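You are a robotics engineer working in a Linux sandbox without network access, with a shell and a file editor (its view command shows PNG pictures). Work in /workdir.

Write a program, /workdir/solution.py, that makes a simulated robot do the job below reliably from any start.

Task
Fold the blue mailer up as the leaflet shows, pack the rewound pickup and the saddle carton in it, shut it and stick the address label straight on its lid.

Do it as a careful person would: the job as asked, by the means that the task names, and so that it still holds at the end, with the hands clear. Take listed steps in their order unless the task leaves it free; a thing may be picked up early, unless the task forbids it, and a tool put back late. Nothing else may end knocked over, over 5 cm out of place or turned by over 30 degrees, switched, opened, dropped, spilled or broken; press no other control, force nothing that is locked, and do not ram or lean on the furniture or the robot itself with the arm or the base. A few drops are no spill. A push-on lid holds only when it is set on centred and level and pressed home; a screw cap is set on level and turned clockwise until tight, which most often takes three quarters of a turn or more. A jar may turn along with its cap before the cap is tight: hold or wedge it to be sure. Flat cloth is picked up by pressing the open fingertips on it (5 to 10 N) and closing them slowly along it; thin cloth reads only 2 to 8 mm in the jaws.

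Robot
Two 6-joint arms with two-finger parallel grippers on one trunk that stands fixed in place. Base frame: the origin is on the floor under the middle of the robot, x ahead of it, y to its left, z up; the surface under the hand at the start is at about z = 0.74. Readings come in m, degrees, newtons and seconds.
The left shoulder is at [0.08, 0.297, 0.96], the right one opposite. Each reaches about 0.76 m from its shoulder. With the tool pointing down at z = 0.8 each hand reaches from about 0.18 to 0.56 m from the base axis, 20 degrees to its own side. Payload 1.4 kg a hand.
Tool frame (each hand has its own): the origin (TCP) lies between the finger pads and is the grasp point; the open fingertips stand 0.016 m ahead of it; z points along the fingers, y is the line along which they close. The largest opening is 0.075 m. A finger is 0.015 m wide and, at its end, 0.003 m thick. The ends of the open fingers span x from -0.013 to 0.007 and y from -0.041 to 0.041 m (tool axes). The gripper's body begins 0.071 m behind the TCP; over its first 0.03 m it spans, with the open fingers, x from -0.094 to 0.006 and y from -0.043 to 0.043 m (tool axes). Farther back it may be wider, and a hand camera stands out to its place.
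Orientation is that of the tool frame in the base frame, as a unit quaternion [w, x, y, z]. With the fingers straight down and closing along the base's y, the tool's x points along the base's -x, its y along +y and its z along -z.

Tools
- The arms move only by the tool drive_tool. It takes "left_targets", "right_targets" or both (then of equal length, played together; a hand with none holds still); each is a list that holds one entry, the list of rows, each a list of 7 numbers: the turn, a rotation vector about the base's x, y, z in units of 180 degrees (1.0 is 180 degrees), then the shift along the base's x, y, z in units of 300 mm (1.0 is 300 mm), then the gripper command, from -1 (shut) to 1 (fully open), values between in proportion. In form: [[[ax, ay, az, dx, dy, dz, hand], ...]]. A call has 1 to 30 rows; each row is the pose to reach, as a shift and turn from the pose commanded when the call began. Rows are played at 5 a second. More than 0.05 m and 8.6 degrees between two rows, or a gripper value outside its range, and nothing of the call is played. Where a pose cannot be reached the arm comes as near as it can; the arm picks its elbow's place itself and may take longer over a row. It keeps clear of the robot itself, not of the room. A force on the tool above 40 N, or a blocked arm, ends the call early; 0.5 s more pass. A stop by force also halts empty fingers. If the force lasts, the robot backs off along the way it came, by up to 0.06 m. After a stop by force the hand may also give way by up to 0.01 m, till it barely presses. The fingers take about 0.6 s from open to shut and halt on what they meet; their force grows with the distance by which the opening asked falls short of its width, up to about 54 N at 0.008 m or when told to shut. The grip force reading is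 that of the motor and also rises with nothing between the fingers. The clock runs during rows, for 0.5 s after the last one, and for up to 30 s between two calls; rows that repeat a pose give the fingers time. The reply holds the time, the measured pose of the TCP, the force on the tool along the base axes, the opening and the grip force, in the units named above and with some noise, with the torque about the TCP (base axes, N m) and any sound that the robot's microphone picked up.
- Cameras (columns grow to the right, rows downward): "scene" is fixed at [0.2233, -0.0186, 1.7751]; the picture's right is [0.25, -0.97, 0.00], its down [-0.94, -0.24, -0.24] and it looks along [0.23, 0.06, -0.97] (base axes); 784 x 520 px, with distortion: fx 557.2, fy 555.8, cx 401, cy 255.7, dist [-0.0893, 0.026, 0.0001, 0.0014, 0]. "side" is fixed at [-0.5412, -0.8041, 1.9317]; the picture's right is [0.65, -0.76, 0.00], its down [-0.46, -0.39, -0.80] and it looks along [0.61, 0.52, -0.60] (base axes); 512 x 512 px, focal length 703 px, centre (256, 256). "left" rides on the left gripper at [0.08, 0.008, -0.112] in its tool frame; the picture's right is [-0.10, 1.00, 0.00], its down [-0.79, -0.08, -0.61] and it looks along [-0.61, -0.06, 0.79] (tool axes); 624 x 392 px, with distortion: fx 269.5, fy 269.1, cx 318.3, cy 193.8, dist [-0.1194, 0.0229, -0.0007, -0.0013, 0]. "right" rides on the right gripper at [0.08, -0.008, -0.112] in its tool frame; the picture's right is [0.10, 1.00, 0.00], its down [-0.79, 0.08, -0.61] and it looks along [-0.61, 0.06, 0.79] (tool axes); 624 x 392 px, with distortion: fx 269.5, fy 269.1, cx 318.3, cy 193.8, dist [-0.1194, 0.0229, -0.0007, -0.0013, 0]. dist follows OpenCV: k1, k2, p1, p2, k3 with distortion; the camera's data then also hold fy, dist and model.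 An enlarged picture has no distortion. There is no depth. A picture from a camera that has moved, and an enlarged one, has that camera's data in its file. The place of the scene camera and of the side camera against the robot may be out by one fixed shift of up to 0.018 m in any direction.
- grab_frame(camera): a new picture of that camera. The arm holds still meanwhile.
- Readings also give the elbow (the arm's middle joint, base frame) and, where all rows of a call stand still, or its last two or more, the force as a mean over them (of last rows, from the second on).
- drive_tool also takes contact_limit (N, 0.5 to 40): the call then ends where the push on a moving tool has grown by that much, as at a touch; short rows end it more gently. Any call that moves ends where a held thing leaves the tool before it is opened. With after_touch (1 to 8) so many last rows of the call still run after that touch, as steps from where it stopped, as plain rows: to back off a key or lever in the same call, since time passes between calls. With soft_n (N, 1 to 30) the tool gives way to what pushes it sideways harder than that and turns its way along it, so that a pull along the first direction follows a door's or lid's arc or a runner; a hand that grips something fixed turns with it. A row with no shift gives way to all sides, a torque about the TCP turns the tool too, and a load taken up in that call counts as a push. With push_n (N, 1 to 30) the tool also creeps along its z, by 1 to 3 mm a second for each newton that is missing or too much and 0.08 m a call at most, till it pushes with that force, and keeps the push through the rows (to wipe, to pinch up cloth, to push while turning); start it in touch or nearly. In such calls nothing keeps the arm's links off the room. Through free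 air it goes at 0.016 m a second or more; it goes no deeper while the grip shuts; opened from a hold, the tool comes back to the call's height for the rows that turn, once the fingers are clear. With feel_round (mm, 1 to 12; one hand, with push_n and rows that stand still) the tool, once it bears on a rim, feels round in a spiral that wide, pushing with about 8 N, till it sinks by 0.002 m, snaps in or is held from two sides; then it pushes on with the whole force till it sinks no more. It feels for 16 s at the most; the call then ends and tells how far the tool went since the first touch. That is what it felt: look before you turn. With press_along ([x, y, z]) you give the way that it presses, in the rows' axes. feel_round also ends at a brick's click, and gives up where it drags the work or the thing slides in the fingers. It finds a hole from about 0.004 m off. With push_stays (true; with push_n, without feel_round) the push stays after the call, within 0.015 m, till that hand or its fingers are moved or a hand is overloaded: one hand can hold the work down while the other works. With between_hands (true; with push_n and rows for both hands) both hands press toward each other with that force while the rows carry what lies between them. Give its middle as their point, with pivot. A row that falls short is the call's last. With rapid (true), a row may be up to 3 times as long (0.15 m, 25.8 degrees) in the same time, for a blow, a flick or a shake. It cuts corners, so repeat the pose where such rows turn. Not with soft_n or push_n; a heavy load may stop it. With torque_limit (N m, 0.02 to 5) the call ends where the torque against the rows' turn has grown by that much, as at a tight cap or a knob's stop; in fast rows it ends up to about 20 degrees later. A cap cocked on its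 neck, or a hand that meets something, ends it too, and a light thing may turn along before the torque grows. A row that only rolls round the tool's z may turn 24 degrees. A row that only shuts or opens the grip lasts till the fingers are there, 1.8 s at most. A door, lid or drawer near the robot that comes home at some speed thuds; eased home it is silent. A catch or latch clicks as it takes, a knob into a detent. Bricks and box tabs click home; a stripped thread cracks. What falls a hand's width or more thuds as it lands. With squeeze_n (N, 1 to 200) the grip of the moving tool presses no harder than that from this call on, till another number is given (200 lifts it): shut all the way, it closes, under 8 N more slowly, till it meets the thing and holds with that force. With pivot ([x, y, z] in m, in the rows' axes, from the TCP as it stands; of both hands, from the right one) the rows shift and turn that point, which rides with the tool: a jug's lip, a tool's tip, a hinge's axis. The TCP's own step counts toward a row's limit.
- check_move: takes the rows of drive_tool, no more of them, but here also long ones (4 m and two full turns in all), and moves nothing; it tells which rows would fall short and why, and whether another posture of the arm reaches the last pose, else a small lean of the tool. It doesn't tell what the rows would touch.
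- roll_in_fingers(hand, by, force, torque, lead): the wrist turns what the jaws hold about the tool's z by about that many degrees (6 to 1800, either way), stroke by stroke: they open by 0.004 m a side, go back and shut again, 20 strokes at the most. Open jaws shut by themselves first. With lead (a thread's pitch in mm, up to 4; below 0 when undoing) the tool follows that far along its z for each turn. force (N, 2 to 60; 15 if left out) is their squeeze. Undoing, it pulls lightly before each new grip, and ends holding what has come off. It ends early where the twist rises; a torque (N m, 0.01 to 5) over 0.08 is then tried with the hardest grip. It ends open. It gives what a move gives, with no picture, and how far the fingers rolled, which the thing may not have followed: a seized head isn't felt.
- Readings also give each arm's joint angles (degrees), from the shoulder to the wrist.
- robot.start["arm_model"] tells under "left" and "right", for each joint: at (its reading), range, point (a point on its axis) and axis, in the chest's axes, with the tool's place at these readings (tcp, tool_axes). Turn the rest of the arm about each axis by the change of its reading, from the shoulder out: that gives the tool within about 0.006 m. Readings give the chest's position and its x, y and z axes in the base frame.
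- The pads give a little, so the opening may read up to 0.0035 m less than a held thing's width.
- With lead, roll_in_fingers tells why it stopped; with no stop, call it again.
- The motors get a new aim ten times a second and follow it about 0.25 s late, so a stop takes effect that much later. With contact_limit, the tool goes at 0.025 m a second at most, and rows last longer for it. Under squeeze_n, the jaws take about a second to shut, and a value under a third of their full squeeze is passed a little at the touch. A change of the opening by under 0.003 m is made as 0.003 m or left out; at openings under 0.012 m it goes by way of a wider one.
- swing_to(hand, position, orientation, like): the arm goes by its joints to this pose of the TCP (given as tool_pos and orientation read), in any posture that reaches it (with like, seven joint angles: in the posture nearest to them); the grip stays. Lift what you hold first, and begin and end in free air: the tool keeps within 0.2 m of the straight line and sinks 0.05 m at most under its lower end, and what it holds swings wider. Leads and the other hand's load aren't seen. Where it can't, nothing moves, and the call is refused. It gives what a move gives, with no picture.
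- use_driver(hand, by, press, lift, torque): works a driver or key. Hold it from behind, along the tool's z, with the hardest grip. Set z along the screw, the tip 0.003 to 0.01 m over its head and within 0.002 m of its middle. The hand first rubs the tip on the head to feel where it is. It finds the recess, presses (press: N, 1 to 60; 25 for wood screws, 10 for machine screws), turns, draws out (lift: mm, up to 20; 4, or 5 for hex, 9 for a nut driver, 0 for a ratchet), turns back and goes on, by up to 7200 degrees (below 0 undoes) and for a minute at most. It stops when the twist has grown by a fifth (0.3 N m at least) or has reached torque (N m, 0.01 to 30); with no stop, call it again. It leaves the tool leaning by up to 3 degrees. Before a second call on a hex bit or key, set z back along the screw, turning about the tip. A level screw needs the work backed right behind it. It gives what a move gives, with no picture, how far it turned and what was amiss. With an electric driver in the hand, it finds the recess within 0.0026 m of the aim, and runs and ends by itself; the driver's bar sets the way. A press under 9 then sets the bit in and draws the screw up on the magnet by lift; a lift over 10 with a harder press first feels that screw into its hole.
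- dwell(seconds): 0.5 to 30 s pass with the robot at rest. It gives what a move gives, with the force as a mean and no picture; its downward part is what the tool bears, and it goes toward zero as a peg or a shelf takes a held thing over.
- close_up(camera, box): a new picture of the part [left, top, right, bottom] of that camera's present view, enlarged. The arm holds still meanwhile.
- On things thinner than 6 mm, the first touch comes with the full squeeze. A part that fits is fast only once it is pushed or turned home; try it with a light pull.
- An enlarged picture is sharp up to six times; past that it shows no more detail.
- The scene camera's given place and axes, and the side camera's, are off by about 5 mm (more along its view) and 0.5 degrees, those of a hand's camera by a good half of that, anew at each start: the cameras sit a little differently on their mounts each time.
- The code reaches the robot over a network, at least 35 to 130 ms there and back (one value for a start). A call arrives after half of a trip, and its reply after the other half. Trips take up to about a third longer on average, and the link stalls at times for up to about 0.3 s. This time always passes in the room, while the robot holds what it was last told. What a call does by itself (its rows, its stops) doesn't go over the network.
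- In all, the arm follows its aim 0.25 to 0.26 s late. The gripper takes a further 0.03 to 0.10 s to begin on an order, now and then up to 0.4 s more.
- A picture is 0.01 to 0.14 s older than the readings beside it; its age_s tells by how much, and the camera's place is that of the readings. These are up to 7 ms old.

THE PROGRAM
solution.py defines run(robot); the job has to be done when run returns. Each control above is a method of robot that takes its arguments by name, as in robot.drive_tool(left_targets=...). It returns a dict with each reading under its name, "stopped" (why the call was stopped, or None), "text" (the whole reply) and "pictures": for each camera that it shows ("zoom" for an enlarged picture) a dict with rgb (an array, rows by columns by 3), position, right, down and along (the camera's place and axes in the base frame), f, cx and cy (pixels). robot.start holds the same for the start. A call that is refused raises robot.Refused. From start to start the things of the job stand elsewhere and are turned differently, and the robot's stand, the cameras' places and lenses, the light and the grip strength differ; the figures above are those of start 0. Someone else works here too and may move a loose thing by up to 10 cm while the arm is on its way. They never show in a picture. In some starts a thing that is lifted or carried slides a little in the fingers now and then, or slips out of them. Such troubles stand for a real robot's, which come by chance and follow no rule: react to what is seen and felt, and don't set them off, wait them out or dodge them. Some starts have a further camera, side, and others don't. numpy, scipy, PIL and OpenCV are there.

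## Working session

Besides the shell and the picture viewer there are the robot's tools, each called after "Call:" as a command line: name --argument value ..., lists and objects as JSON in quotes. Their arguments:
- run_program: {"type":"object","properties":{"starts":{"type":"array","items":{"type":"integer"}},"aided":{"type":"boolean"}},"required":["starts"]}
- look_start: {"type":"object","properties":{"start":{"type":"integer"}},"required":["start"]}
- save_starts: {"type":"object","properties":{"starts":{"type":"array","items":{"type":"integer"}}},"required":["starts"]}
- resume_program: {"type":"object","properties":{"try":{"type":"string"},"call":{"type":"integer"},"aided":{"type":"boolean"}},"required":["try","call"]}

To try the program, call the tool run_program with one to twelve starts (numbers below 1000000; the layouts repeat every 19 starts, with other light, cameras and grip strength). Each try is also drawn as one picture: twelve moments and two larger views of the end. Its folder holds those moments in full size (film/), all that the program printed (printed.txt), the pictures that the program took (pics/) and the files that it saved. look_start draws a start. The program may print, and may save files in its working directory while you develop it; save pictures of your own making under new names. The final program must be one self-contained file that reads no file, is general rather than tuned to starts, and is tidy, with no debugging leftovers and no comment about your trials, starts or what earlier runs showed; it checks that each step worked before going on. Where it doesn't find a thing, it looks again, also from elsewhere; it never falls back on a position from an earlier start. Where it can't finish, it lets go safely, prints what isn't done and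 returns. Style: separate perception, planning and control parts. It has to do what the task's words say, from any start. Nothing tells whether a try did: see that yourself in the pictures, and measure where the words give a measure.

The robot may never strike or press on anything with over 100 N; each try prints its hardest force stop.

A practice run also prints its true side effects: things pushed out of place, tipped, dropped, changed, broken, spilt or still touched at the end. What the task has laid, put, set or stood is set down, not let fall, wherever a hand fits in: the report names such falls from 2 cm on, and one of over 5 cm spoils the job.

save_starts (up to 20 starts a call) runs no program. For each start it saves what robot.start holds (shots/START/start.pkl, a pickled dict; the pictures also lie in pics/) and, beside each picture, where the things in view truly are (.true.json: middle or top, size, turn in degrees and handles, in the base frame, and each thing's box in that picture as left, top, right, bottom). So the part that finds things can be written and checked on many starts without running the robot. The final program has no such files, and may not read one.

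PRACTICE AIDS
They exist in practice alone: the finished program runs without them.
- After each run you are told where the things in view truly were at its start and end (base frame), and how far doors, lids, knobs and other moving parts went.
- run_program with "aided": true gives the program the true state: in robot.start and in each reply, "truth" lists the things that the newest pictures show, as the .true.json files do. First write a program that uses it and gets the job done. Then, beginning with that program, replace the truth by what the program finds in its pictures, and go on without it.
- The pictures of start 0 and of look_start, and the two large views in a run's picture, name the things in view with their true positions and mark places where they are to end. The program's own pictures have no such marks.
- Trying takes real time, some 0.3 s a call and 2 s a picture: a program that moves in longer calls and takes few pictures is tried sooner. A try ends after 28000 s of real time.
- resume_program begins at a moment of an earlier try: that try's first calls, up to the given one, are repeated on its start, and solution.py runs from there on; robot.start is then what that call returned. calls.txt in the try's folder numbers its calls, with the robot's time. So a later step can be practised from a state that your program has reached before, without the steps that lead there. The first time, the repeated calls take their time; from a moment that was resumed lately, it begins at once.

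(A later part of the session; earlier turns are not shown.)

View /workdir/runs/094_start5/film.png

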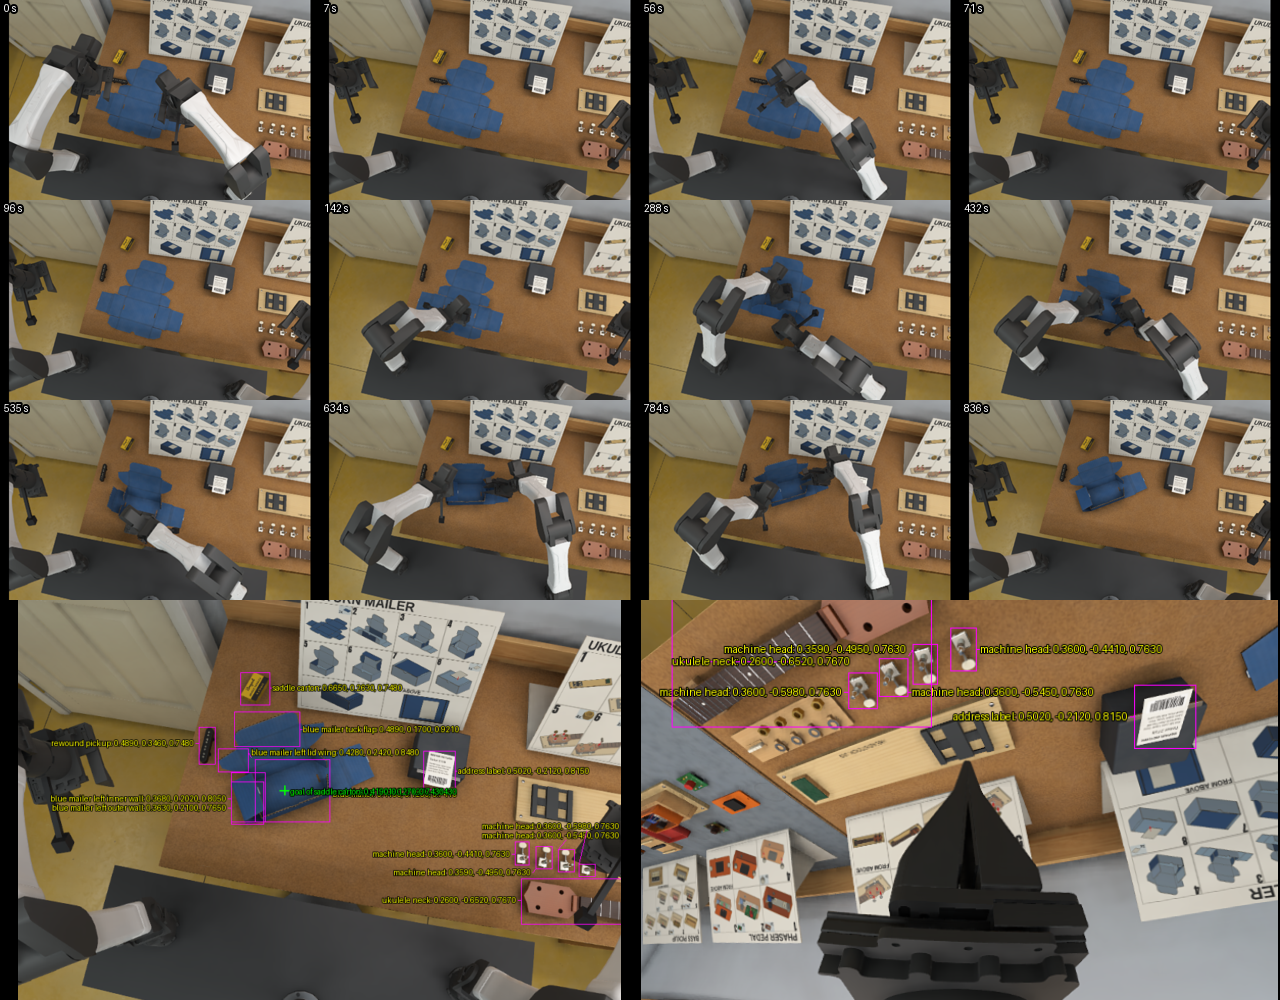

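```bash
cd /workdir && wc -l src/*.py && cat src/57_places.py
```

```text
   102 src/10_geometry.py
   158 src/20_things.py
   143 src/30_arm.py
   315 src/40_perception.py
   167 src/45_tracking.py
   208 src/50_planning.py
   610 src/55_strokes.py
   189 src/57_places.py
   178 src/60_control.py
   595 src/70_job.py
  2665 total
# ======================================================================================
# Planning: which way to do a step, and where the mailer has to lie for it
# ======================================================================================

FAR_ENOUGH = 330.0


class Way:
    """One way to do a step: the hand, what speaks against it, and how its strokes follow from the mailer.

    The strokes are three lists of stops: to take up the card, to bend it, and to leave it. Meanwhile the other hand presses
    the card down at one of the spots, or takes one of the holds. A way that lifts a panel needs it a little off the table."""

    def __init__(self, hand, cost, maker, *details, spots=(), holds=(), lifts=None, pushes=False):
        self.hand, self.cost, self.maker, self.details = hand, cost, maker, details
        self.spots, self.holds, self.lifts, self.pushes = spots, holds, lifts, pushes

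    def strokes(self, mailer):
        return self.maker(mailer, *self.details)


def best_way(arms, room, mailer, ways, others=None, helped=False):
    """The cheapest way that works, alone or with the other hand's help: (cost, way, its strokes with their poses chosen)."""
    rated = []
    for way in sorted(ways, key=lambda way: way.cost):
        if way.cost < min([np.inf] + [entry[0] for entry in rated]) + 3 * helped:
            strokes = way.strokes(mailer)
            rated.append((way.cost + plan_stroke(arms[way.hand], room, sum(strokes, []), others), way, strokes))
    best = (np.inf, None, None)
    for cost, way, strokes in sorted(rated, key=lambda entry: entry[0])[:6]:
        if cost < best[0] - 1.5 * helped:
            cost += best_help(arms, room, way, sum(strokes, []))[0] if helped else 0
            best = (cost, way, strokes) if cost < best[0] else best
    return best


def swept(arm, stops):
    """The arm's spheres at some stops, also where it aims at those with a firm push."""
    postures = [(arm.solve(stop.pose)[0], stop) for stop in stops]
    postures += [(arm.aim(q, stop.force), stop) for q, stop in postures if np.linalg.norm(stop.force) > FIRM]
    return arm.balls(np.array([q for q, _ in postures]), np.array([stop.opening for _, stop in postures]))


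def grips(stops):
    """Whether these stops end with the fingers shut on the card."""
    return stops[-1].opening == 0 < stops[0].opening


def in_place(stops):
    """Those of a way's stops that the other hand helps with: of a way that slides the mailer, just taking hold."""
    if np.allclose(stops[0].mailer.frame, stops[-1].mailer.frame):
        return stops
    return stops[:1 + [stop.opening for stop in stops].index(0)]


def best_help(arms, room, way, stops):
    """What the other hand does best during a way's stops, a pinning stop or a way to hold, and what that adds to their cost."""
    stops = in_place(stops)
    arm, other, mailer = arms[way.hand], arms[OTHER[way.hand]], stops[0].mailer
    free, path, states = plan_stroke(arm, room, stops), swept(arm, stops), [stop.mailer for stop in stops[2::2]]
    best = (np.inf if way.spots or way.holds else 0, None)

    def weigh(help_, cost, held):
        return (cost + plan_stroke(arm, room, stops, swept(other, [held])) - free if cost < best[0] and free < np.inf else np.inf), help_

    for aside in (0, 15, 28, 40) if way.spots else ():
        pin = pin_stop(mailer, way.spots, SIDE[other.name] * aside)
        if best[0] > aside / 20:
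            best = min(best, weigh(pin, plan_pin(other, room, pin, states, None if aside else path) + aside ** 2 / 1200, pin), key=lambda entry: entry[0])
    for hold in way.holds:
        if best[0] > hold.cost:
            take, there, back = hold.strokes(mailer)
            best = min(best, weigh(hold, hold.cost + plan_stroke(other, room, take + there + back), (take + there)[-1]), key=lambda entry: entry[0])
    return best


HAND_OUTLINE = np.array([(x, y, -104) for x in (-81, -7) for y in (-30, 30)] + [(87, 0, -138), (-44, 0, -140), (-44, 0, -181)])
CARD_MARKS = [(name, point) for name, point, _, _ in outline_marks(14)]


def card_points(mailer):
    """Points along the edges of all panels, in the mailer's own frame."""
    frames = mailer.moved(np.eye(4)).panel_frames()
    return np.array([apply(frames[name], point) for name, point in CARD_MARKS])


def clear_places(room, mailer):
    """Poses on the table to which the mailer can slide without touching anything, its own first."""
    places = np.array([flat_pose(x, y, yaw, TABLE) for x in range(260, 441, 20) for y in range(-180, 181, 20)
                       for yaw in range(-130, -49, 10)])
    needed = np.array([(x, y, 0, 1) for x in (-135, 135) for y in (-100, 100)]).T
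    corners = places @ needed
    places = places[(corners[:, 0].min(1) > room.near_edge - 25) & (corners[:, 1].max(1) < room.left_edge - 10)]
    points = card_points(mailer)
    blocks = [*room.blocks.values(), PLATFORM]

    def gap(frames):
        moved = (points @ np.swapaxes(frames[:, :3, :3], 1, 2) + frames[:, None, :3, 3]).reshape(-1, 3).astype(np.float32)
        return np.array([block.distances(moved).reshape(len(frames), -1).min(1) for block in blocks]).T

    now = gap(mailer.frame[None])
    for share in (1, 0.75, 0.5, 0.25):
        if len(places):
            least = 14 if share == 1 else np.minimum(now, 10) - 1
            places = places[(gap(np.array([blend(mailer.frame, place, share) for place in places])) > least).all(1)]
    return np.concatenate([mailer.frame[None], places])


def joint_costs(arm, stops, places):
    """For each place of the mailer, a first guess at a stroke's cost from the joints' limits and the platform."""
    costs, shifts = np.zeros(len(places)), places @ inverse(stops[0].mailer.frame)
    stops = [stop for stop in stops if not stop.apart]
    for stop in stops[:1] + stops[:0:-3]:
        left = np.flatnonzero(np.isfinite(costs))
        poses = shifts[left, None] @ stop.poses[np.argsort(stop.cost)[:60]]
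        outline = (poses[..., None, :3, 3] + HAND_OUTLINE @ np.swapaxes(poses[..., :3, :3], -1, -2)).reshape(-1, 3)
        clear = PLATFORM.distances(outline).reshape(*poses.shape[:2], len(HAND_OUTLINE)).min(-1) > 26
        slack = np.where(clear, arm.solve(poses)[1], 0).max(1)
        costs[left] = np.maximum(costs[left], np.where(slack < 5, np.inf, np.maximum(20 - slack, 0) ** 2 / 100))
    return costs


def find_place(arms, room, mailer, needs):
    """Where to slide the mailer so that each need is met by one of its (way, stops): (cost, pose, ways)."""
    places = clear_places(room, mailer)
    apart = np.linalg.norm(places[:, None, :2, 3] - places[:, :2, 3], axis=-1) + 150 * np.linalg.norm(places[:, None, :2, 0] - places[:, :2, 0], axis=-1)
    travel = apart[0] / 200 + 0.5 * (apart[0] > 0)
    guesses = [np.array([way.cost + joint_costs(arms[way.hand], stops, places) for way, stops in need]) for need in needs]
    best, found = (np.inf, None, None), 0
    for _ in range(150):
        totals = travel + sum(guess.min(0) for guess in guesses)
        k = totals.argmin()
        if totals[k] >= best[0] or found > 5:
            break
        cost, ways = travel[k], []
        for need, guess in zip(needs, guesses):
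            i = guess[:, k].argmin()
            way, stops = need[i]
            ways.append(way)
            stops = [stop.at(places[k]) for stop in stops]
            cost += way.cost + plan_stroke(arms[way.hand], room, stops)
            cost += best_help(arms, room, way, stops)[0] / 2 if cost < best[0] else 0
            if not np.isfinite(cost):
                guess[i] += 0.1 + 0.5 * (apart[k] < 45)
                guess[:, apart[k] < 45] += 0.05
                guess[i, k] = np.inf
                break
        else:
            best, found, travel[k] = min(best, (cost, places[k], ways), key=lambda x: x[0]), found + 1, np.inf
    return best


def carried(way, goal):
    """A way of gripping the card, with the mailer slid to another place before it is let go."""
    def strokes(mailer):
        take, there, back = way.strokes(mailer)
        return take, there + carry((take + there)[-1], goal), [stop.at(goal) for stop in back]
    return Way(way.hand, way.cost, strokes, spots=way.spots, lifts=way.lifts)


def place_for(arms, room, mailer, steps):
    """Where the mailer lies best for the first of some steps, and for as many of the next as may be."""
    needs, state = [], mailer
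    for step in steps:
        needs.append([(way, sum(way.strokes(state), [])) for way in step(state)])
        state = needs[-1][0][1][-1].mailer
    found = [find_place(arms, room, mailer, needs[:count]) for count in range(1, len(needs) + 1)]
    return min(enumerate(found), key=lambda entry: entry[1][0] - 4.5 * entry[0])[1][1]


def distance_from_work(mailer, frame):
    """How far a thing lies from where the blank is now, and from where it and the hands will be."""
    at = frame[:3, 3]
    return min(2.2 * mailer.distances(at[None])[0] + 100, *(np.linalg.norm((at - middle)[:2]) for middle in (mailer.point(0, 0), (350, 0, 0))))


def parking_places(arm, room, mailer, name):
    """Free places on the table for a thing within an arm's reach, as (pose, cost), the farthest from the work first."""
    outline = box_corners(np.add(SIZES[name], (0, 24, 0)) * (1, 1, 0), (0, 0, 8))
    outline = np.concatenate([outline * (share, 1, 1) for share in (1, 0.5, 0)])
    places, others = [], [mailer] + [block for other, block in room.blocks.items() if other != name]
    for x, y, yaw in itertools.product(range(220, 601, 20), room.left_edge - np.arange(40, 170, 15), (0, 45, 90, 135)):
        frame = flat_pose(x, y, yaw, TABLE)
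        points = apply(frame, outline)
        on_table = points[:, 1].max() < room.left_edge - 8 and points[:, 0].min() > room.near_edge + 15
        in_reach = arm.solve(natural_pose(arm, frame[:3, 3], 12))[1] > 9
        if on_table and in_reach and all(thing.distances(points).min() > 18 for thing in others):
            places.append((frame, max(FAR_ENOUGH - distance_from_work(mailer, frame), 0) / 12 + abs(x - 480) / 150))
    return sorted(places, key=lambda place: place[1])
```

```bash
cd /workdir && cat src/70_job.py | head -520
```

```text
# ======================================================================================
# The job: finding things, moving about, holding and shifting the mailer
# ======================================================================================

CALIBRATION_POSES = [(0, 0, 0, 0, 170), (25, 30, 80, -30, 110), (-20, -30, 70, 30, 120), (30, -25, -20, 0, 100),
                     (-15, 30, -70, 20, 120), (20, 0, -100, -20, 130), (-25, 0, 20, 40, 90), (35, 10, 110, 0, 90)]
LOOKOUTS = ((400, 250, 990), (400, 60, 990))
HAUNTS = {"leaflet": ((660, 0), 220, np.arange(-110, -69, 3)), "feeder": ((450, -330), 220, np.arange(-150, -29, 6))}


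class Worker:
    """What all steps share: what is known of the things, and moves through free air."""

    def __init__(self, robot):
        self.rig = Rig(robot)
        self.room = Room()
        self.mailer = Mailer(pose(WORK_AREA))
        self.doubts = dict.fromkeys(PANELS, 1.0)
        self.fast = {}
        self.things = {}
        self.packed = {}
        self.pins = {}

    def note(self, name, frame):
        self.things[name], self.room.blocks[name] = frame, obstacle(name, frame)

    def outlooks(self):
        """Pictures of the whole table: from above with the arms out of the way, then from each hand."""
        rig = self.rig
        for hand in HANDS:
            self.park(hand, FULL_OPENING)
        yield rig.look("scene")
        for hand in HANDS:
            for x, y, z in LOOKOUTS:
                self.go(hand, natural_pose(rig.arms[hand], (x, -SIDE[hand] * y, z), 20), FULL_OPENING)
                yield rig.look(hand)
                yield rig.look("scene")
            self.park(hand, FULL_OPENING)

    def find(self, name, *haunts):
        """Look for a thing in some regions (middle, reach, yaws), from one place after another."""
        for view in self.outlooks():
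            for haunt in haunts:
                frame = find_figure(view, FIGURES[name], *haunt)
                if frame is not None:
                    return frame
        raise Trouble(f"the {name} is not to be seen")

    def survey(self):
        """Find the table's edges and the things on it."""
        self.room = Room(self.room.blocks, *table_edges(next(self.outlooks())))
        for name, haunt in HAUNTS.items():
            self.note(name, self.find(name, haunt))
        for name in ITEMS:
            self.note(name, self.find(name, ((400, self.room.left_edge - 230), 240, np.arange(0, 180, 8))))

    def calibration_pose(self, hand, pitch, sideways, roll, x, height):
        """A pose from which a hand's camera sees the flat blank, as near to a given attitude as there is room for."""
        arm, s = self.rig.arms[hand], SIDE[hand]
        for share in np.arange(1, 0, -0.1):
            position = np.maximum(self.mailer.point(x, 30, height + 40 * (1 - share)), (340 - 40 * share, -np.inf, 0))
            tip = natural_pose(arm, position, share * pitch, share * sideways * s, share * roll * s)
            q, slack = arm.solve(tip)
            balls = arm.balls(q[None], FULL_OPENING)
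            if slack > 4 and self.room.slack(balls, self.mailer)[0] > 12 and (balls[0, :, 2] - BALL_RADII).min() > TABLE + 60:
                return tip
        return None

    def calibrate(self):
        """Look at the flat blank from all round, to learn what the arms' readings and the cameras' data are off by."""
        rig, calibration = self.rig, self.rig.calibration

        def sight(view, reach):
            found = read_blank(view, self.mailer.point(0, 0), reach, yaw_of(self.mailer.frame) + np.arange(-8, 9, 2))
            calibration.sightings += [(view, found[1])] if found else []
            return found

        self.mailer = Mailer(self.find("blank", ((330, 0), 240, np.arange(-150, -29, 3))))
        for hand in HANDS:
            self.park(hand, FULL_OPENING)
        self.mailer = Mailer((sight(rig.look("scene", self.mailer.point(0, 60), 260), 21) or [self.mailer.frame])[0])
        for hand in HANDS:
            for tip in (self.calibration_pose(hand, *wish) for wish in CALIBRATION_POSES):
                if tip is not None:
                    self.go(hand, tip, FULL_OPENING)
                    view = rig.look(hand)
                    calibration.fingertips[hand] += [(view, *found) for found in open_fingertips(view)]
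                    sight(view, 45)
            self.park(hand, FULL_OPENING)
        if min(sum(view.hand == hand for view, _ in calibration.sightings) for hand in HANDS) < 4:
            raise Setback("the blank was not seen often enough")
        self.mailer = Mailer(calibration.solve(self.mailer.frame))

    def fit(self, view, mailer):
        """Take the mailer as a picture has it; gives whether it was made out near a guess."""
        solid = np.concatenate([view.arms] + [spheres_in(name, mailer.frame @ berth) for name, berth in self.packed.items()])
        doubts = {name: max(doubt, 2 + 3 * (mailer.angles[name] > 8)) for name, doubt in self.doubts.items()}
        fast = self.fast | ({} if mailer.angles["base"] else {"base": 0})
        guess = mailer.moved(flat_pose(*mailer.frame[:2, 3], yaw_of(mailer.frame), TABLE)).folded(fast)
        sight = see_mailer(view, guess, solid, doubts | dict.fromkeys(fast, 1e-6))
        if sight.good:
            self.mailer = sight.levelled(self.rig.tip(view.hand)[:3, 3] if view.hand else mailer.point(0, 0)).folded(fast)
            self.doubts = sight.doubts
        return sight.good

    def observe(self, camera):
        rig = self.rig
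        return self.fit(rig.look(camera) if camera in HANDS else rig.look(camera, self.mailer.point(0, 20, 40), 230), self.mailer)

    def check(self, hand, shift=np.inf):
        """Make sure that the mailer is as it is believed to be, by a hand's camera or else from above."""
        was = self.mailer.frame
        if not self.observe(hand) and not self.observe("scene"):
            raise Setback("the mailer is not as expected")
        if np.linalg.norm((self.mailer.frame - was)[:2, 3]) + 1.5 * np.linalg.norm(turn_between(was, self.mailer.frame)) > shift:
            raise Setback("the mailer has moved")

    def locate(self):
        """Find the mailer wherever it is, with its loose creases more and more in doubt."""
        for looks, view in enumerate(self.outlooks()):
            self.doubts = {name: max(doubt, min(5 + 5 * looks, 12)) for name, doubt in self.doubts.items()}
            frame = search_figure(view, card_figure(self.mailer), self.mailer.point(0, 0), 180, yaw_of(self.mailer.frame) + np.arange(-60, 61, 4))[0]
            view = view if view.hand else self.rig.look("scene", apply(frame, (0, 20, 40)), 230)
            if self.fit(view, self.mailer) or self.fit(view, self.mailer.moved(frame)):
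                return
        raise Trouble("the mailer cannot be made out")

    def go(self, hand, goal, opening):
        rig = self.rig
        for _ in range(3):
            self.come_free(hand)
            rig.settle(hand)
            start = rig.tip(hand), rig.grip[hand]
            if rig.follow(hand, plan_route(rig.arms[hand], self.room, self.mailer, start, (goal, opening), rig.claims(OTHER[hand]))):
                return
        raise Setback(f"the {hand} arm does not get through")

    def draw_back(self, hand, distances, enough):
        """Move a hand back or up by the least of some distances that gives it enough room, or else the most room."""
        rig, arm = self.rig, self.rig.arms[hand]
        tip = rig.tip(hand)
        poses = np.array([pose(away * unit(up * Z - tip[:3, 2])) @ tip for away in distances for up in (1, 0, 4)])
        q, reach = arm.solve(poses)
        slack = np.where(reach > 2, self.room.slack(arm.balls(q, rig.grip[hand]), self.mailer, others=rig.claims(OTHER[hand])), -99)
        if slack.max() > -1:
            rig.follow(hand, [Stop(poses[np.argmax(np.minimum(slack, enough))], self.mailer, rig.grip[hand], speed=70)])

    def come_free(self, hand):
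        """Draw the fingers back if they may be touching the card."""
        if self.room.slack(self.rig.balls(hand), self.mailer)[0] < -1:
            self.draw_back(hand, (20, 40, 60), 4)

    def let_go(self):
        """Take both hands off the mailer and up, without trusting what is believed of it."""
        for hand in HANDS:
            self.unpin(hand)
            if self.rig.tip(hand)[2, 3] < self.mailer.top() + 40:
                self.draw_back(hand, (130, 100, 70, 40), 0)

    def park(self, hand, opening=0.0):
        self.unpin(hand)
        goal = natural_pose(self.rig.arms[hand], (300, -SIDE[hand] * 430, 1000), 14)
        if np.linalg.norm((goal - self.rig.tip(hand))[:3, 3]) > 30:
            self.go(hand, goal, opening)

    def unpin(self, hand):
        if hand in self.pins:
            self.rig.follow(hand, self.pins.pop(hand)[1:])


class Handler(Worker):
    """Carries out the ways of doing a step, with the other hand holding the mailer."""

    def make_room(self, hand, stops):
        """Take the other hand away if it is near these stops."""
        if OTHER[hand] not in self.pins and gaps(swept(self.rig.arms[hand], stops[::2]), self.rig.claims(OTHER[hand])).min() < 35:
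            self.park(OTHER[hand])

    def pinning(self, hand):
        """The spheres of the other arm if it holds the card down."""
        return self.rig.claims(OTHER[hand]) if OTHER[hand] in self.pins else None

    def still_helps(self, way, stops):
        """Whether the other hand presses the card down well enough for a way's stops where it is."""
        rig, hand = self.rig, OTHER[way.hand]
        old, arm, room = self.pins.get(hand, [None])[0], rig.arms[way.hand], self.room
        return (old and any(np.linalg.norm(old.mailer.point(x, y) - old.pose[:3, 3]) < 12 for x, y, _ in way.spots)
                and all(room.slack(rig.balls(hand), stop.mailer, old.touch)[0] > -3 for stop in stops[::2])
                and plan_stroke(arm, room, stops) + 1 > plan_stroke(arm, room, stops, rig.claims(hand)))

    def help_with(self, way):
        """Have the other hand hold the mailer as a way needs it, or go out of the way."""
        hand, stops = OTHER[way.hand], sum(way.strokes(self.mailer), [])
        if not way.spots and not way.holds:
            self.park(hand)
        elif not self.still_helps(way, in_place(stops)):
            help_ = best_help(self.rig.arms, self.room.lenient(), way, stops)[1]
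            if help_ is None:
                raise Setback("no way to hold the mailer")
            for either in HANDS:
                self.unpin(either)
            self.pin(hand, help_) if way.spots else self.hold(help_)

    def pin(self, hand, pin):
        self.approach(hand, [Stop(pose(15 * Z) @ pin.pose, self.mailer)])
        pin = pin.at(self.mailer.frame)
        self.rig.follow(hand, [Stop(pin.pose, self.mailer, 0, -Z, speed=30), pin])
        self.pins[hand] = [pin, Stop(pin.pose, self.mailer, speed=40), Stop(pose(15 * Z) @ pin.pose, self.mailer)]

    def hold(self, way):
        """Have a hand do a way's strokes but for leaving the card."""
        self.approach(way.hand, sum(self.choose([way])[1], []))
        take, there, back = self.choose([way])[1]
        self.take_up(way.hand, take)
        self.play(way.hand, there, hold=3)
        self.pins[way.hand] = (take + there)[-1:] + back

    def choose(self, ways, others=None):
        """The best of some ways and its strokes."""
        cost, way, strokes = best_way(self.rig.arms, self.room.lenient(), self.mailer, ways, others)
        if way is None:
            raise Setback("no way to reach the card")
        return way, strokes

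    def way_for(self, *steps):
        """The way to do the first of some steps, after sliding the mailer to a better place if need be."""
        for attempt in range(5):
            cost, way, _ = best_way(self.rig.arms, self.room, self.mailer, steps[0](self.mailer), helped=True)
            if cost < 7 + 2 * attempt or attempt == 4:
                break
            goal = place_for(self.rig.arms, self.room, self.mailer, steps)
            slide = None if goal is None or np.allclose(goal, self.mailer.frame) else self.carrying(holding_ways(self.mailer), goal)
            if slide is None:
                break
            self.perform(slide)
        if way is None:
            raise Setback("no place for the mailer where the card can be reached")
        return way

    def carrying(self, ways, goal):
        """The best of some grips, with the mailer slid to a place or as near to it as one grip allows."""
        for share in (1, 0.75, 0.5, 0.3) if goal is not None else ():
            part_way = blend(self.mailer.frame, goal, share)
            way = best_way(self.rig.arms, self.room, self.mailer, [carried(way, part_way) for way in ways])[1]
            if way:
                return way
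        return None

    def approach(self, hand, stops):
        """Bring a hand to the first of some stops and look at the mailer from there."""
        self.unpin(hand)
        self.make_room(hand, stops)
        self.go(hand, stops[0].pose, stops[0].opening)
        self.check(hand, 24)

    def take_up(self, hand, stops):
        """Play the stops that take up the card; make sure that it is between the fingers, or else that it did not block them."""
        was = self.mailer
        self.play(hand, stops, hold=4)
        if self.rig.opening(hand) < 1 if grips(stops) else np.linalg.norm((self.rig.tip(hand) - stops[-1].pose)[:3, 3]) > 12:
            self.play(hand, stops[::-1])
            self.expect(was)
            raise Setback("the fingers missed the card")

    def play(self, hand, stops, hold=1):
        if stops:
            self.rig.follow(hand, stops, hold)
            self.expect(stops[-1].mailer)

    def push(self, hand, stops, holding):
        self.rig.push(hand, stops, holding)
        self.expect(stops[-1].mailer)

    def expect(self, mailer):
        self.doubts |= {name: 12.0 for name in PANELS if abs(mailer.angles[name] - self.mailer.angles[name]) > 4}
        self.mailer = mailer

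    def loosen(self, panel):
        """Pry up a panel that is too near the table for a finger to get under it."""
        for _ in range(3):
            if self.mailer.rise(panel) < (12 if panel.endswith("inner") else 5):
                self.perform(self.choose(pry_ways(self.mailer, panel))[0])

    def perform(self, way, seconds=0, finish=None):
        """Take up the card, bend it, hold it so for a while or finish it off, and leave it."""
        hand, other = way.hand, OTHER[way.hand]
        if way.lifts:
            self.loosen(way.lifts)
        slides = not np.allclose(way.strokes(self.mailer)[-1][-1].mailer.frame, self.mailer.frame)
        self.unpin(hand)
        self.help_with(way)
        self.approach(hand, sum(self.choose([way], None if slides else self.pinning(hand))[1], []))
        take, there, back = self.choose([way], None if slides else self.pinning(hand))[1]
        self.take_up(hand, take)
        if slides:
            self.park(other)
        holding = self.pins[other][0] if way.pushes and way.holds else None
        self.push(hand, there, holding) if way.pushes else self.play(hand, there)
        if grips(take) and self.rig.opening(hand) < 1:
            raise Setback("the card slipped out of the fingers")
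        if seconds:
            self.rig.wait(seconds)
        if finish:
            finish(hand, there[-1])
        if holding:
            self.rig.follow(other, [holding], hold=0)
        self.play(hand, back)
        self.check(hand)

    def achieve(self, aim, done, step, tries=4):
        """Do a step until its aim is reached; after a setback, take stock first."""
        for _ in range(tries):
            if done():
                return
            try:
                step()
            except Setback as setback:
                print(f"Trying again to {aim}: {setback}.")
                self.let_go()
                self.locate()
        if not done():
            raise Trouble(f"could not {aim}")


# ======================================================================================
# The job: folding, packing and labelling
# ======================================================================================

class Packer(Handler):
    """Picks up the things that are to be packed and sets them down."""

    def spot(self, name, camera, reach=30, yaws=np.arange(-24, 25, 8)):
        """Look for a thing round where it was, and take it as this camera has it; gives whether it was seen."""
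        was = self.things[name]
        frame = find_figure(self.rig.look(camera), FIGURES[name], was[:3, 3], reach, yaw_of(was) + yaws)
        if frame is not None:
            self.note(name, frame)
        return frame is not None

    def search(self, name):
        """Find a thing that is not where it was."""
        self.note(name, self.find(name, *((self.things[name][:3, 3], reach, np.arange(0, 180, 8)) for reach in (130, 400))))
        self.stow(name)

    def stow(self, name):
        """Count a thing as packed if it lies within the box's walls."""
        berth = inverse(self.mailer.frame) @ self.things[name]
        if self.fast and (np.abs(apply(berth, box_corners(SIZES[name]))[:, :2]) < (HALF_WIDTH + 4, HALF_DEPTH + 8)).all():
            self.packed[name] = berth
            del self.room.blocks[name]

    def picks(self, name):
        """The ways in which a thing can be picked up where it lies, once the mailer is out of the way."""
        elsewhere = self.mailer.moved(pose((2000, 0, TABLE)))
        return [way for way in pick_ways(name, self.things[name]) if best_way(self.rig.arms, self.room, elsewhere, [way])[1]]

    def holds(self, hand, name):
        return abs(self.rig.opening(hand) + 1 - SIZES[name][1]) < 3.5

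    def fetch(self, way):
        """Grip a thing where the hand's camera sees it and lift it; gives its pose in the hand."""
        hand, (name, was, pitch, roll, _) = way.hand, way.details
        above = way.strokes(self.mailer)[0][0]
        self.park(OTHER[hand])
        self.unpin(hand)
        self.go(hand, above.pose, above.opening)
        if self.spot(name, hand) and np.linalg.norm((self.things[name] - was)[:3, 3]) < 15:
            take, lift, _ = pick_stroke(self.mailer, name, self.things[name], pitch, roll)
            self.play(hand, take, hold=4)
            self.play(hand, lift)
            if self.holds(hand, name):
                return inverse(take[-1].pose) @ self.things[name]
            self.play(hand, take[::-1])
        self.search(name)
        raise Setback(f"the {name} was not where it had been")

    def transfer(self, way):
        """Take a thing to its place."""
        hand, arm, name = way.hand, self.rig.arms[way.hand], way.details[0]
        in_hand, (_, (_, *there), back) = self.fetch(way), way.strokes(self.mailer)
        del self.room.blocks[name]
        arm.load = apply(in_hand, box_corners(np.maximum(np.subtract(SIZES[name], 18), 0), (0, 0, 12))[::2])
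        self.go(hand, there[0].pose, there[0].opening)
        arm.load = NO_LOAD
        if not back[0].apart and self.observe(hand):
            there, back = ([stop.at(self.mailer.frame) for stop in stops] for stops in (there, back))
        self.play(hand, there)
        arrived = self.holds(hand, name)
        self.play(hand, back[:1], hold=3)
        self.play(hand, back[1:])
        placed = back[0].pose @ in_hand
        self.note(name, flat_pose(*placed[:2, 3], yaw_of(placed), TABLE))
        if not arrived:
            self.search(name)
            raise Setback(f"the {name} slipped out of the fingers")
        self.stow(name)

    def better_places(self, name):
        """Places to set a thing aside, if it lies where the work will be."""
        now = max(FAR_ENOUGH - distance_from_work(self.mailer, self.things[name]), 0) / 12
        return [place for place in parking_places(self.rig.arms["left"], self.room, self.mailer, name) if place[1] < now - 2.5]

    def clear_table(self):
        for name in sorted(ITEMS, key=lambda name: distance_from_work(self.mailer, self.things[name])):
            self.achieve(f"set the {name} aside", lambda: not self.better_places(name),
                         lambda: self.transfer(self.choose(transfer_ways(self.picks(name), self.better_places(name)[:40:2]))[0]))

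    def pack(self):
        def step(name):
            picks = self.picks(name)
            return lambda mailer: transfer_ways(picks, berths(mailer, name))

        for name in ITEMS:
            self.achieve(f"pack the {name}", lambda: name in self.packed,
                         lambda: self.transfer(self.way_for(*(step(name) for name in ITEMS if name not in self.packed))), 5)


class Job(Packer):
    """The steps of the leaflet."""

    labelled = False

    def get_ready(self):
        self.survey()
        self.achieve("calibrate", lambda: self.rig.arms["left"].zero_error.any(), self.calibrate, 3)
        self.survey()

    def fold(self, name, least, steps, seconds, tries=3):
        """Bend a crease, in the first of some steps' ways, until it rests at an angle."""
        self.achieve(f"fold the {name}", lambda: self.mailer.angles[name] > least, lambda: self.perform(self.way_for(*steps), seconds), tries)

    def settled(self, *names):
        """Take some creases to stay as they are, since from now on they are hard to see."""
        self.fast |= {name: self.mailer.angles[name] for name in names}

    def raise_walls(self):
        self.fold("back", 32, (raise_ways, lay_ways), 8, 5)
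        self.achieve("raise the front wall", lambda: self.mailer.angles["front"] > 28 and self.mailer.angles["base"] < 10, self.lay_down, 5)
        self.fold("front", 72, (front_ways, overfold_ways), 15)
        self.fold("back", 70, (overfold_ways,), 15)

    def lay_down(self):
        if self.mailer.angles["base"] < 10:
            self.perform(self.way_for(tip_ways))
        ways = lay_ways(self.mailer)
        goal = place_for(self.rig.arms, self.room, ways[0].strokes(self.mailer)[-1][-1].mailer, [front_ways, overfold_ways])
        self.perform(self.carrying(ways, goal) or self.choose(ways)[0])

    def fold_ears(self):
        for side, wall in itertools.product(HANDS, ("back", "front")):
            self.fold(f"{side} {wall} ear", 72, (functools.partial(ear_ways, wall=wall, side=side),), 4)
        self.settled(*EARS["front"], *EARS["back"])

    def roll_sides(self):
        for side in HANDS:
            self.achieve(f"latch the {side} wall", lambda: f"{side} inner" in self.fast, functools.partial(self.roll_side, side))
        self.fast |= {"front": 89.5, "back": 91}

    def roll_side(self, side):
        steps = [functools.partial(ways, side=side) for ways in (stand_ways, roll_ways)]
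        if self.mailer.angles[f"{side} outer"] < 25:
            self.perform(self.way_for(*steps), 4)
        self.perform(self.way_for(steps[1]), finish=functools.partial(self.latch, side))

    def latch(self, side, hand, pinch):
        """Pinch a rolled wall so that its tab lies over the slot; then lightly, and slide down it to drag the tab in."""
        def at(down, opening, force=0.0):
            return Stop(pose(-down * Z) @ pinch.pose, self.mailer, opening, -force * Z, speed=30)

        rig, clicks = self.rig, self.rig.clicks
        for squeeze in (11, 9, 14):
            rig.follow(hand, [at(0, 0)], 5)
            rig.follow(hand, [at(0, 15)], 3)
            rig.follow(hand, [at(0, 0)], 8, squeeze_n=squeeze)
            for force in LATCH_FORCES:
                rig.follow(hand, [at(force / 2.5, 0, force)], 2)
                if rig.clicks > clicks or pinch.pose[2, 3] - rig.tip(hand)[2, 3] > 10:
                    break
            rig.follow(hand, [at(14, 0), at(14, 15), at(0, 15)], squeeze_n=200)
            if rig.clicks > clicks:
                self.fast |= dict.fromkeys(side_parts(side), 90)
                return

    def fold_flaps(self):
        self.fold("tuck", 54, (tuck_ways,), 5)
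        self.settled("tuck")
        for side in HANDS:
            self.fold(f"{side} wing", 80, (functools.partial(wing_ways, side=side),), 4)
            self.settled(f"{side} wing")

    def is_shut(self):
        return self.mailer.angles["lid"] > 83

    def look_with(self, ways, others=None):
        """Take a picture from the best of some outlooks and fit the mailer to it; gives the picture."""
        way, ((stop,), _, _) = self.choose(ways, others)
        if others is None:
            self.make_room(way.hand, [stop])
        self.go(way.hand, stop.pose, 0)
        view = self.rig.look(way.hand)
        self.fit(view, self.mailer)
        return view

    def inspect_lid(self):
        """Look along the lid's hinge, since a lid that is ajar stands out from there; gives the picture."""
        self.fast.pop("lid", None)
        self.doubts["lid"] = 12.0
        view = self.look_with([Way(hand, hand == "right", look_stroke, (0, 0, 40), (SIDE[hand], 0, 1)) for hand in HANDS])
        if self.is_shut():
            self.settled("lid")
        return view

    def shut_lid(self):
        def step():
            if self.mailer.angles["lid"] < 66 and not self.labelled:
                peels = self.peels()
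                way = self.way_for(shut_ways, lambda mailer: stick_ways(mailer, peels))
                self.perform(way, 15, lambda *_: self.fast.update(tuck=90))
            else:
                self.perform(self.choose(press_ways(self.mailer, [(0, -30, 0)]))[0])
```

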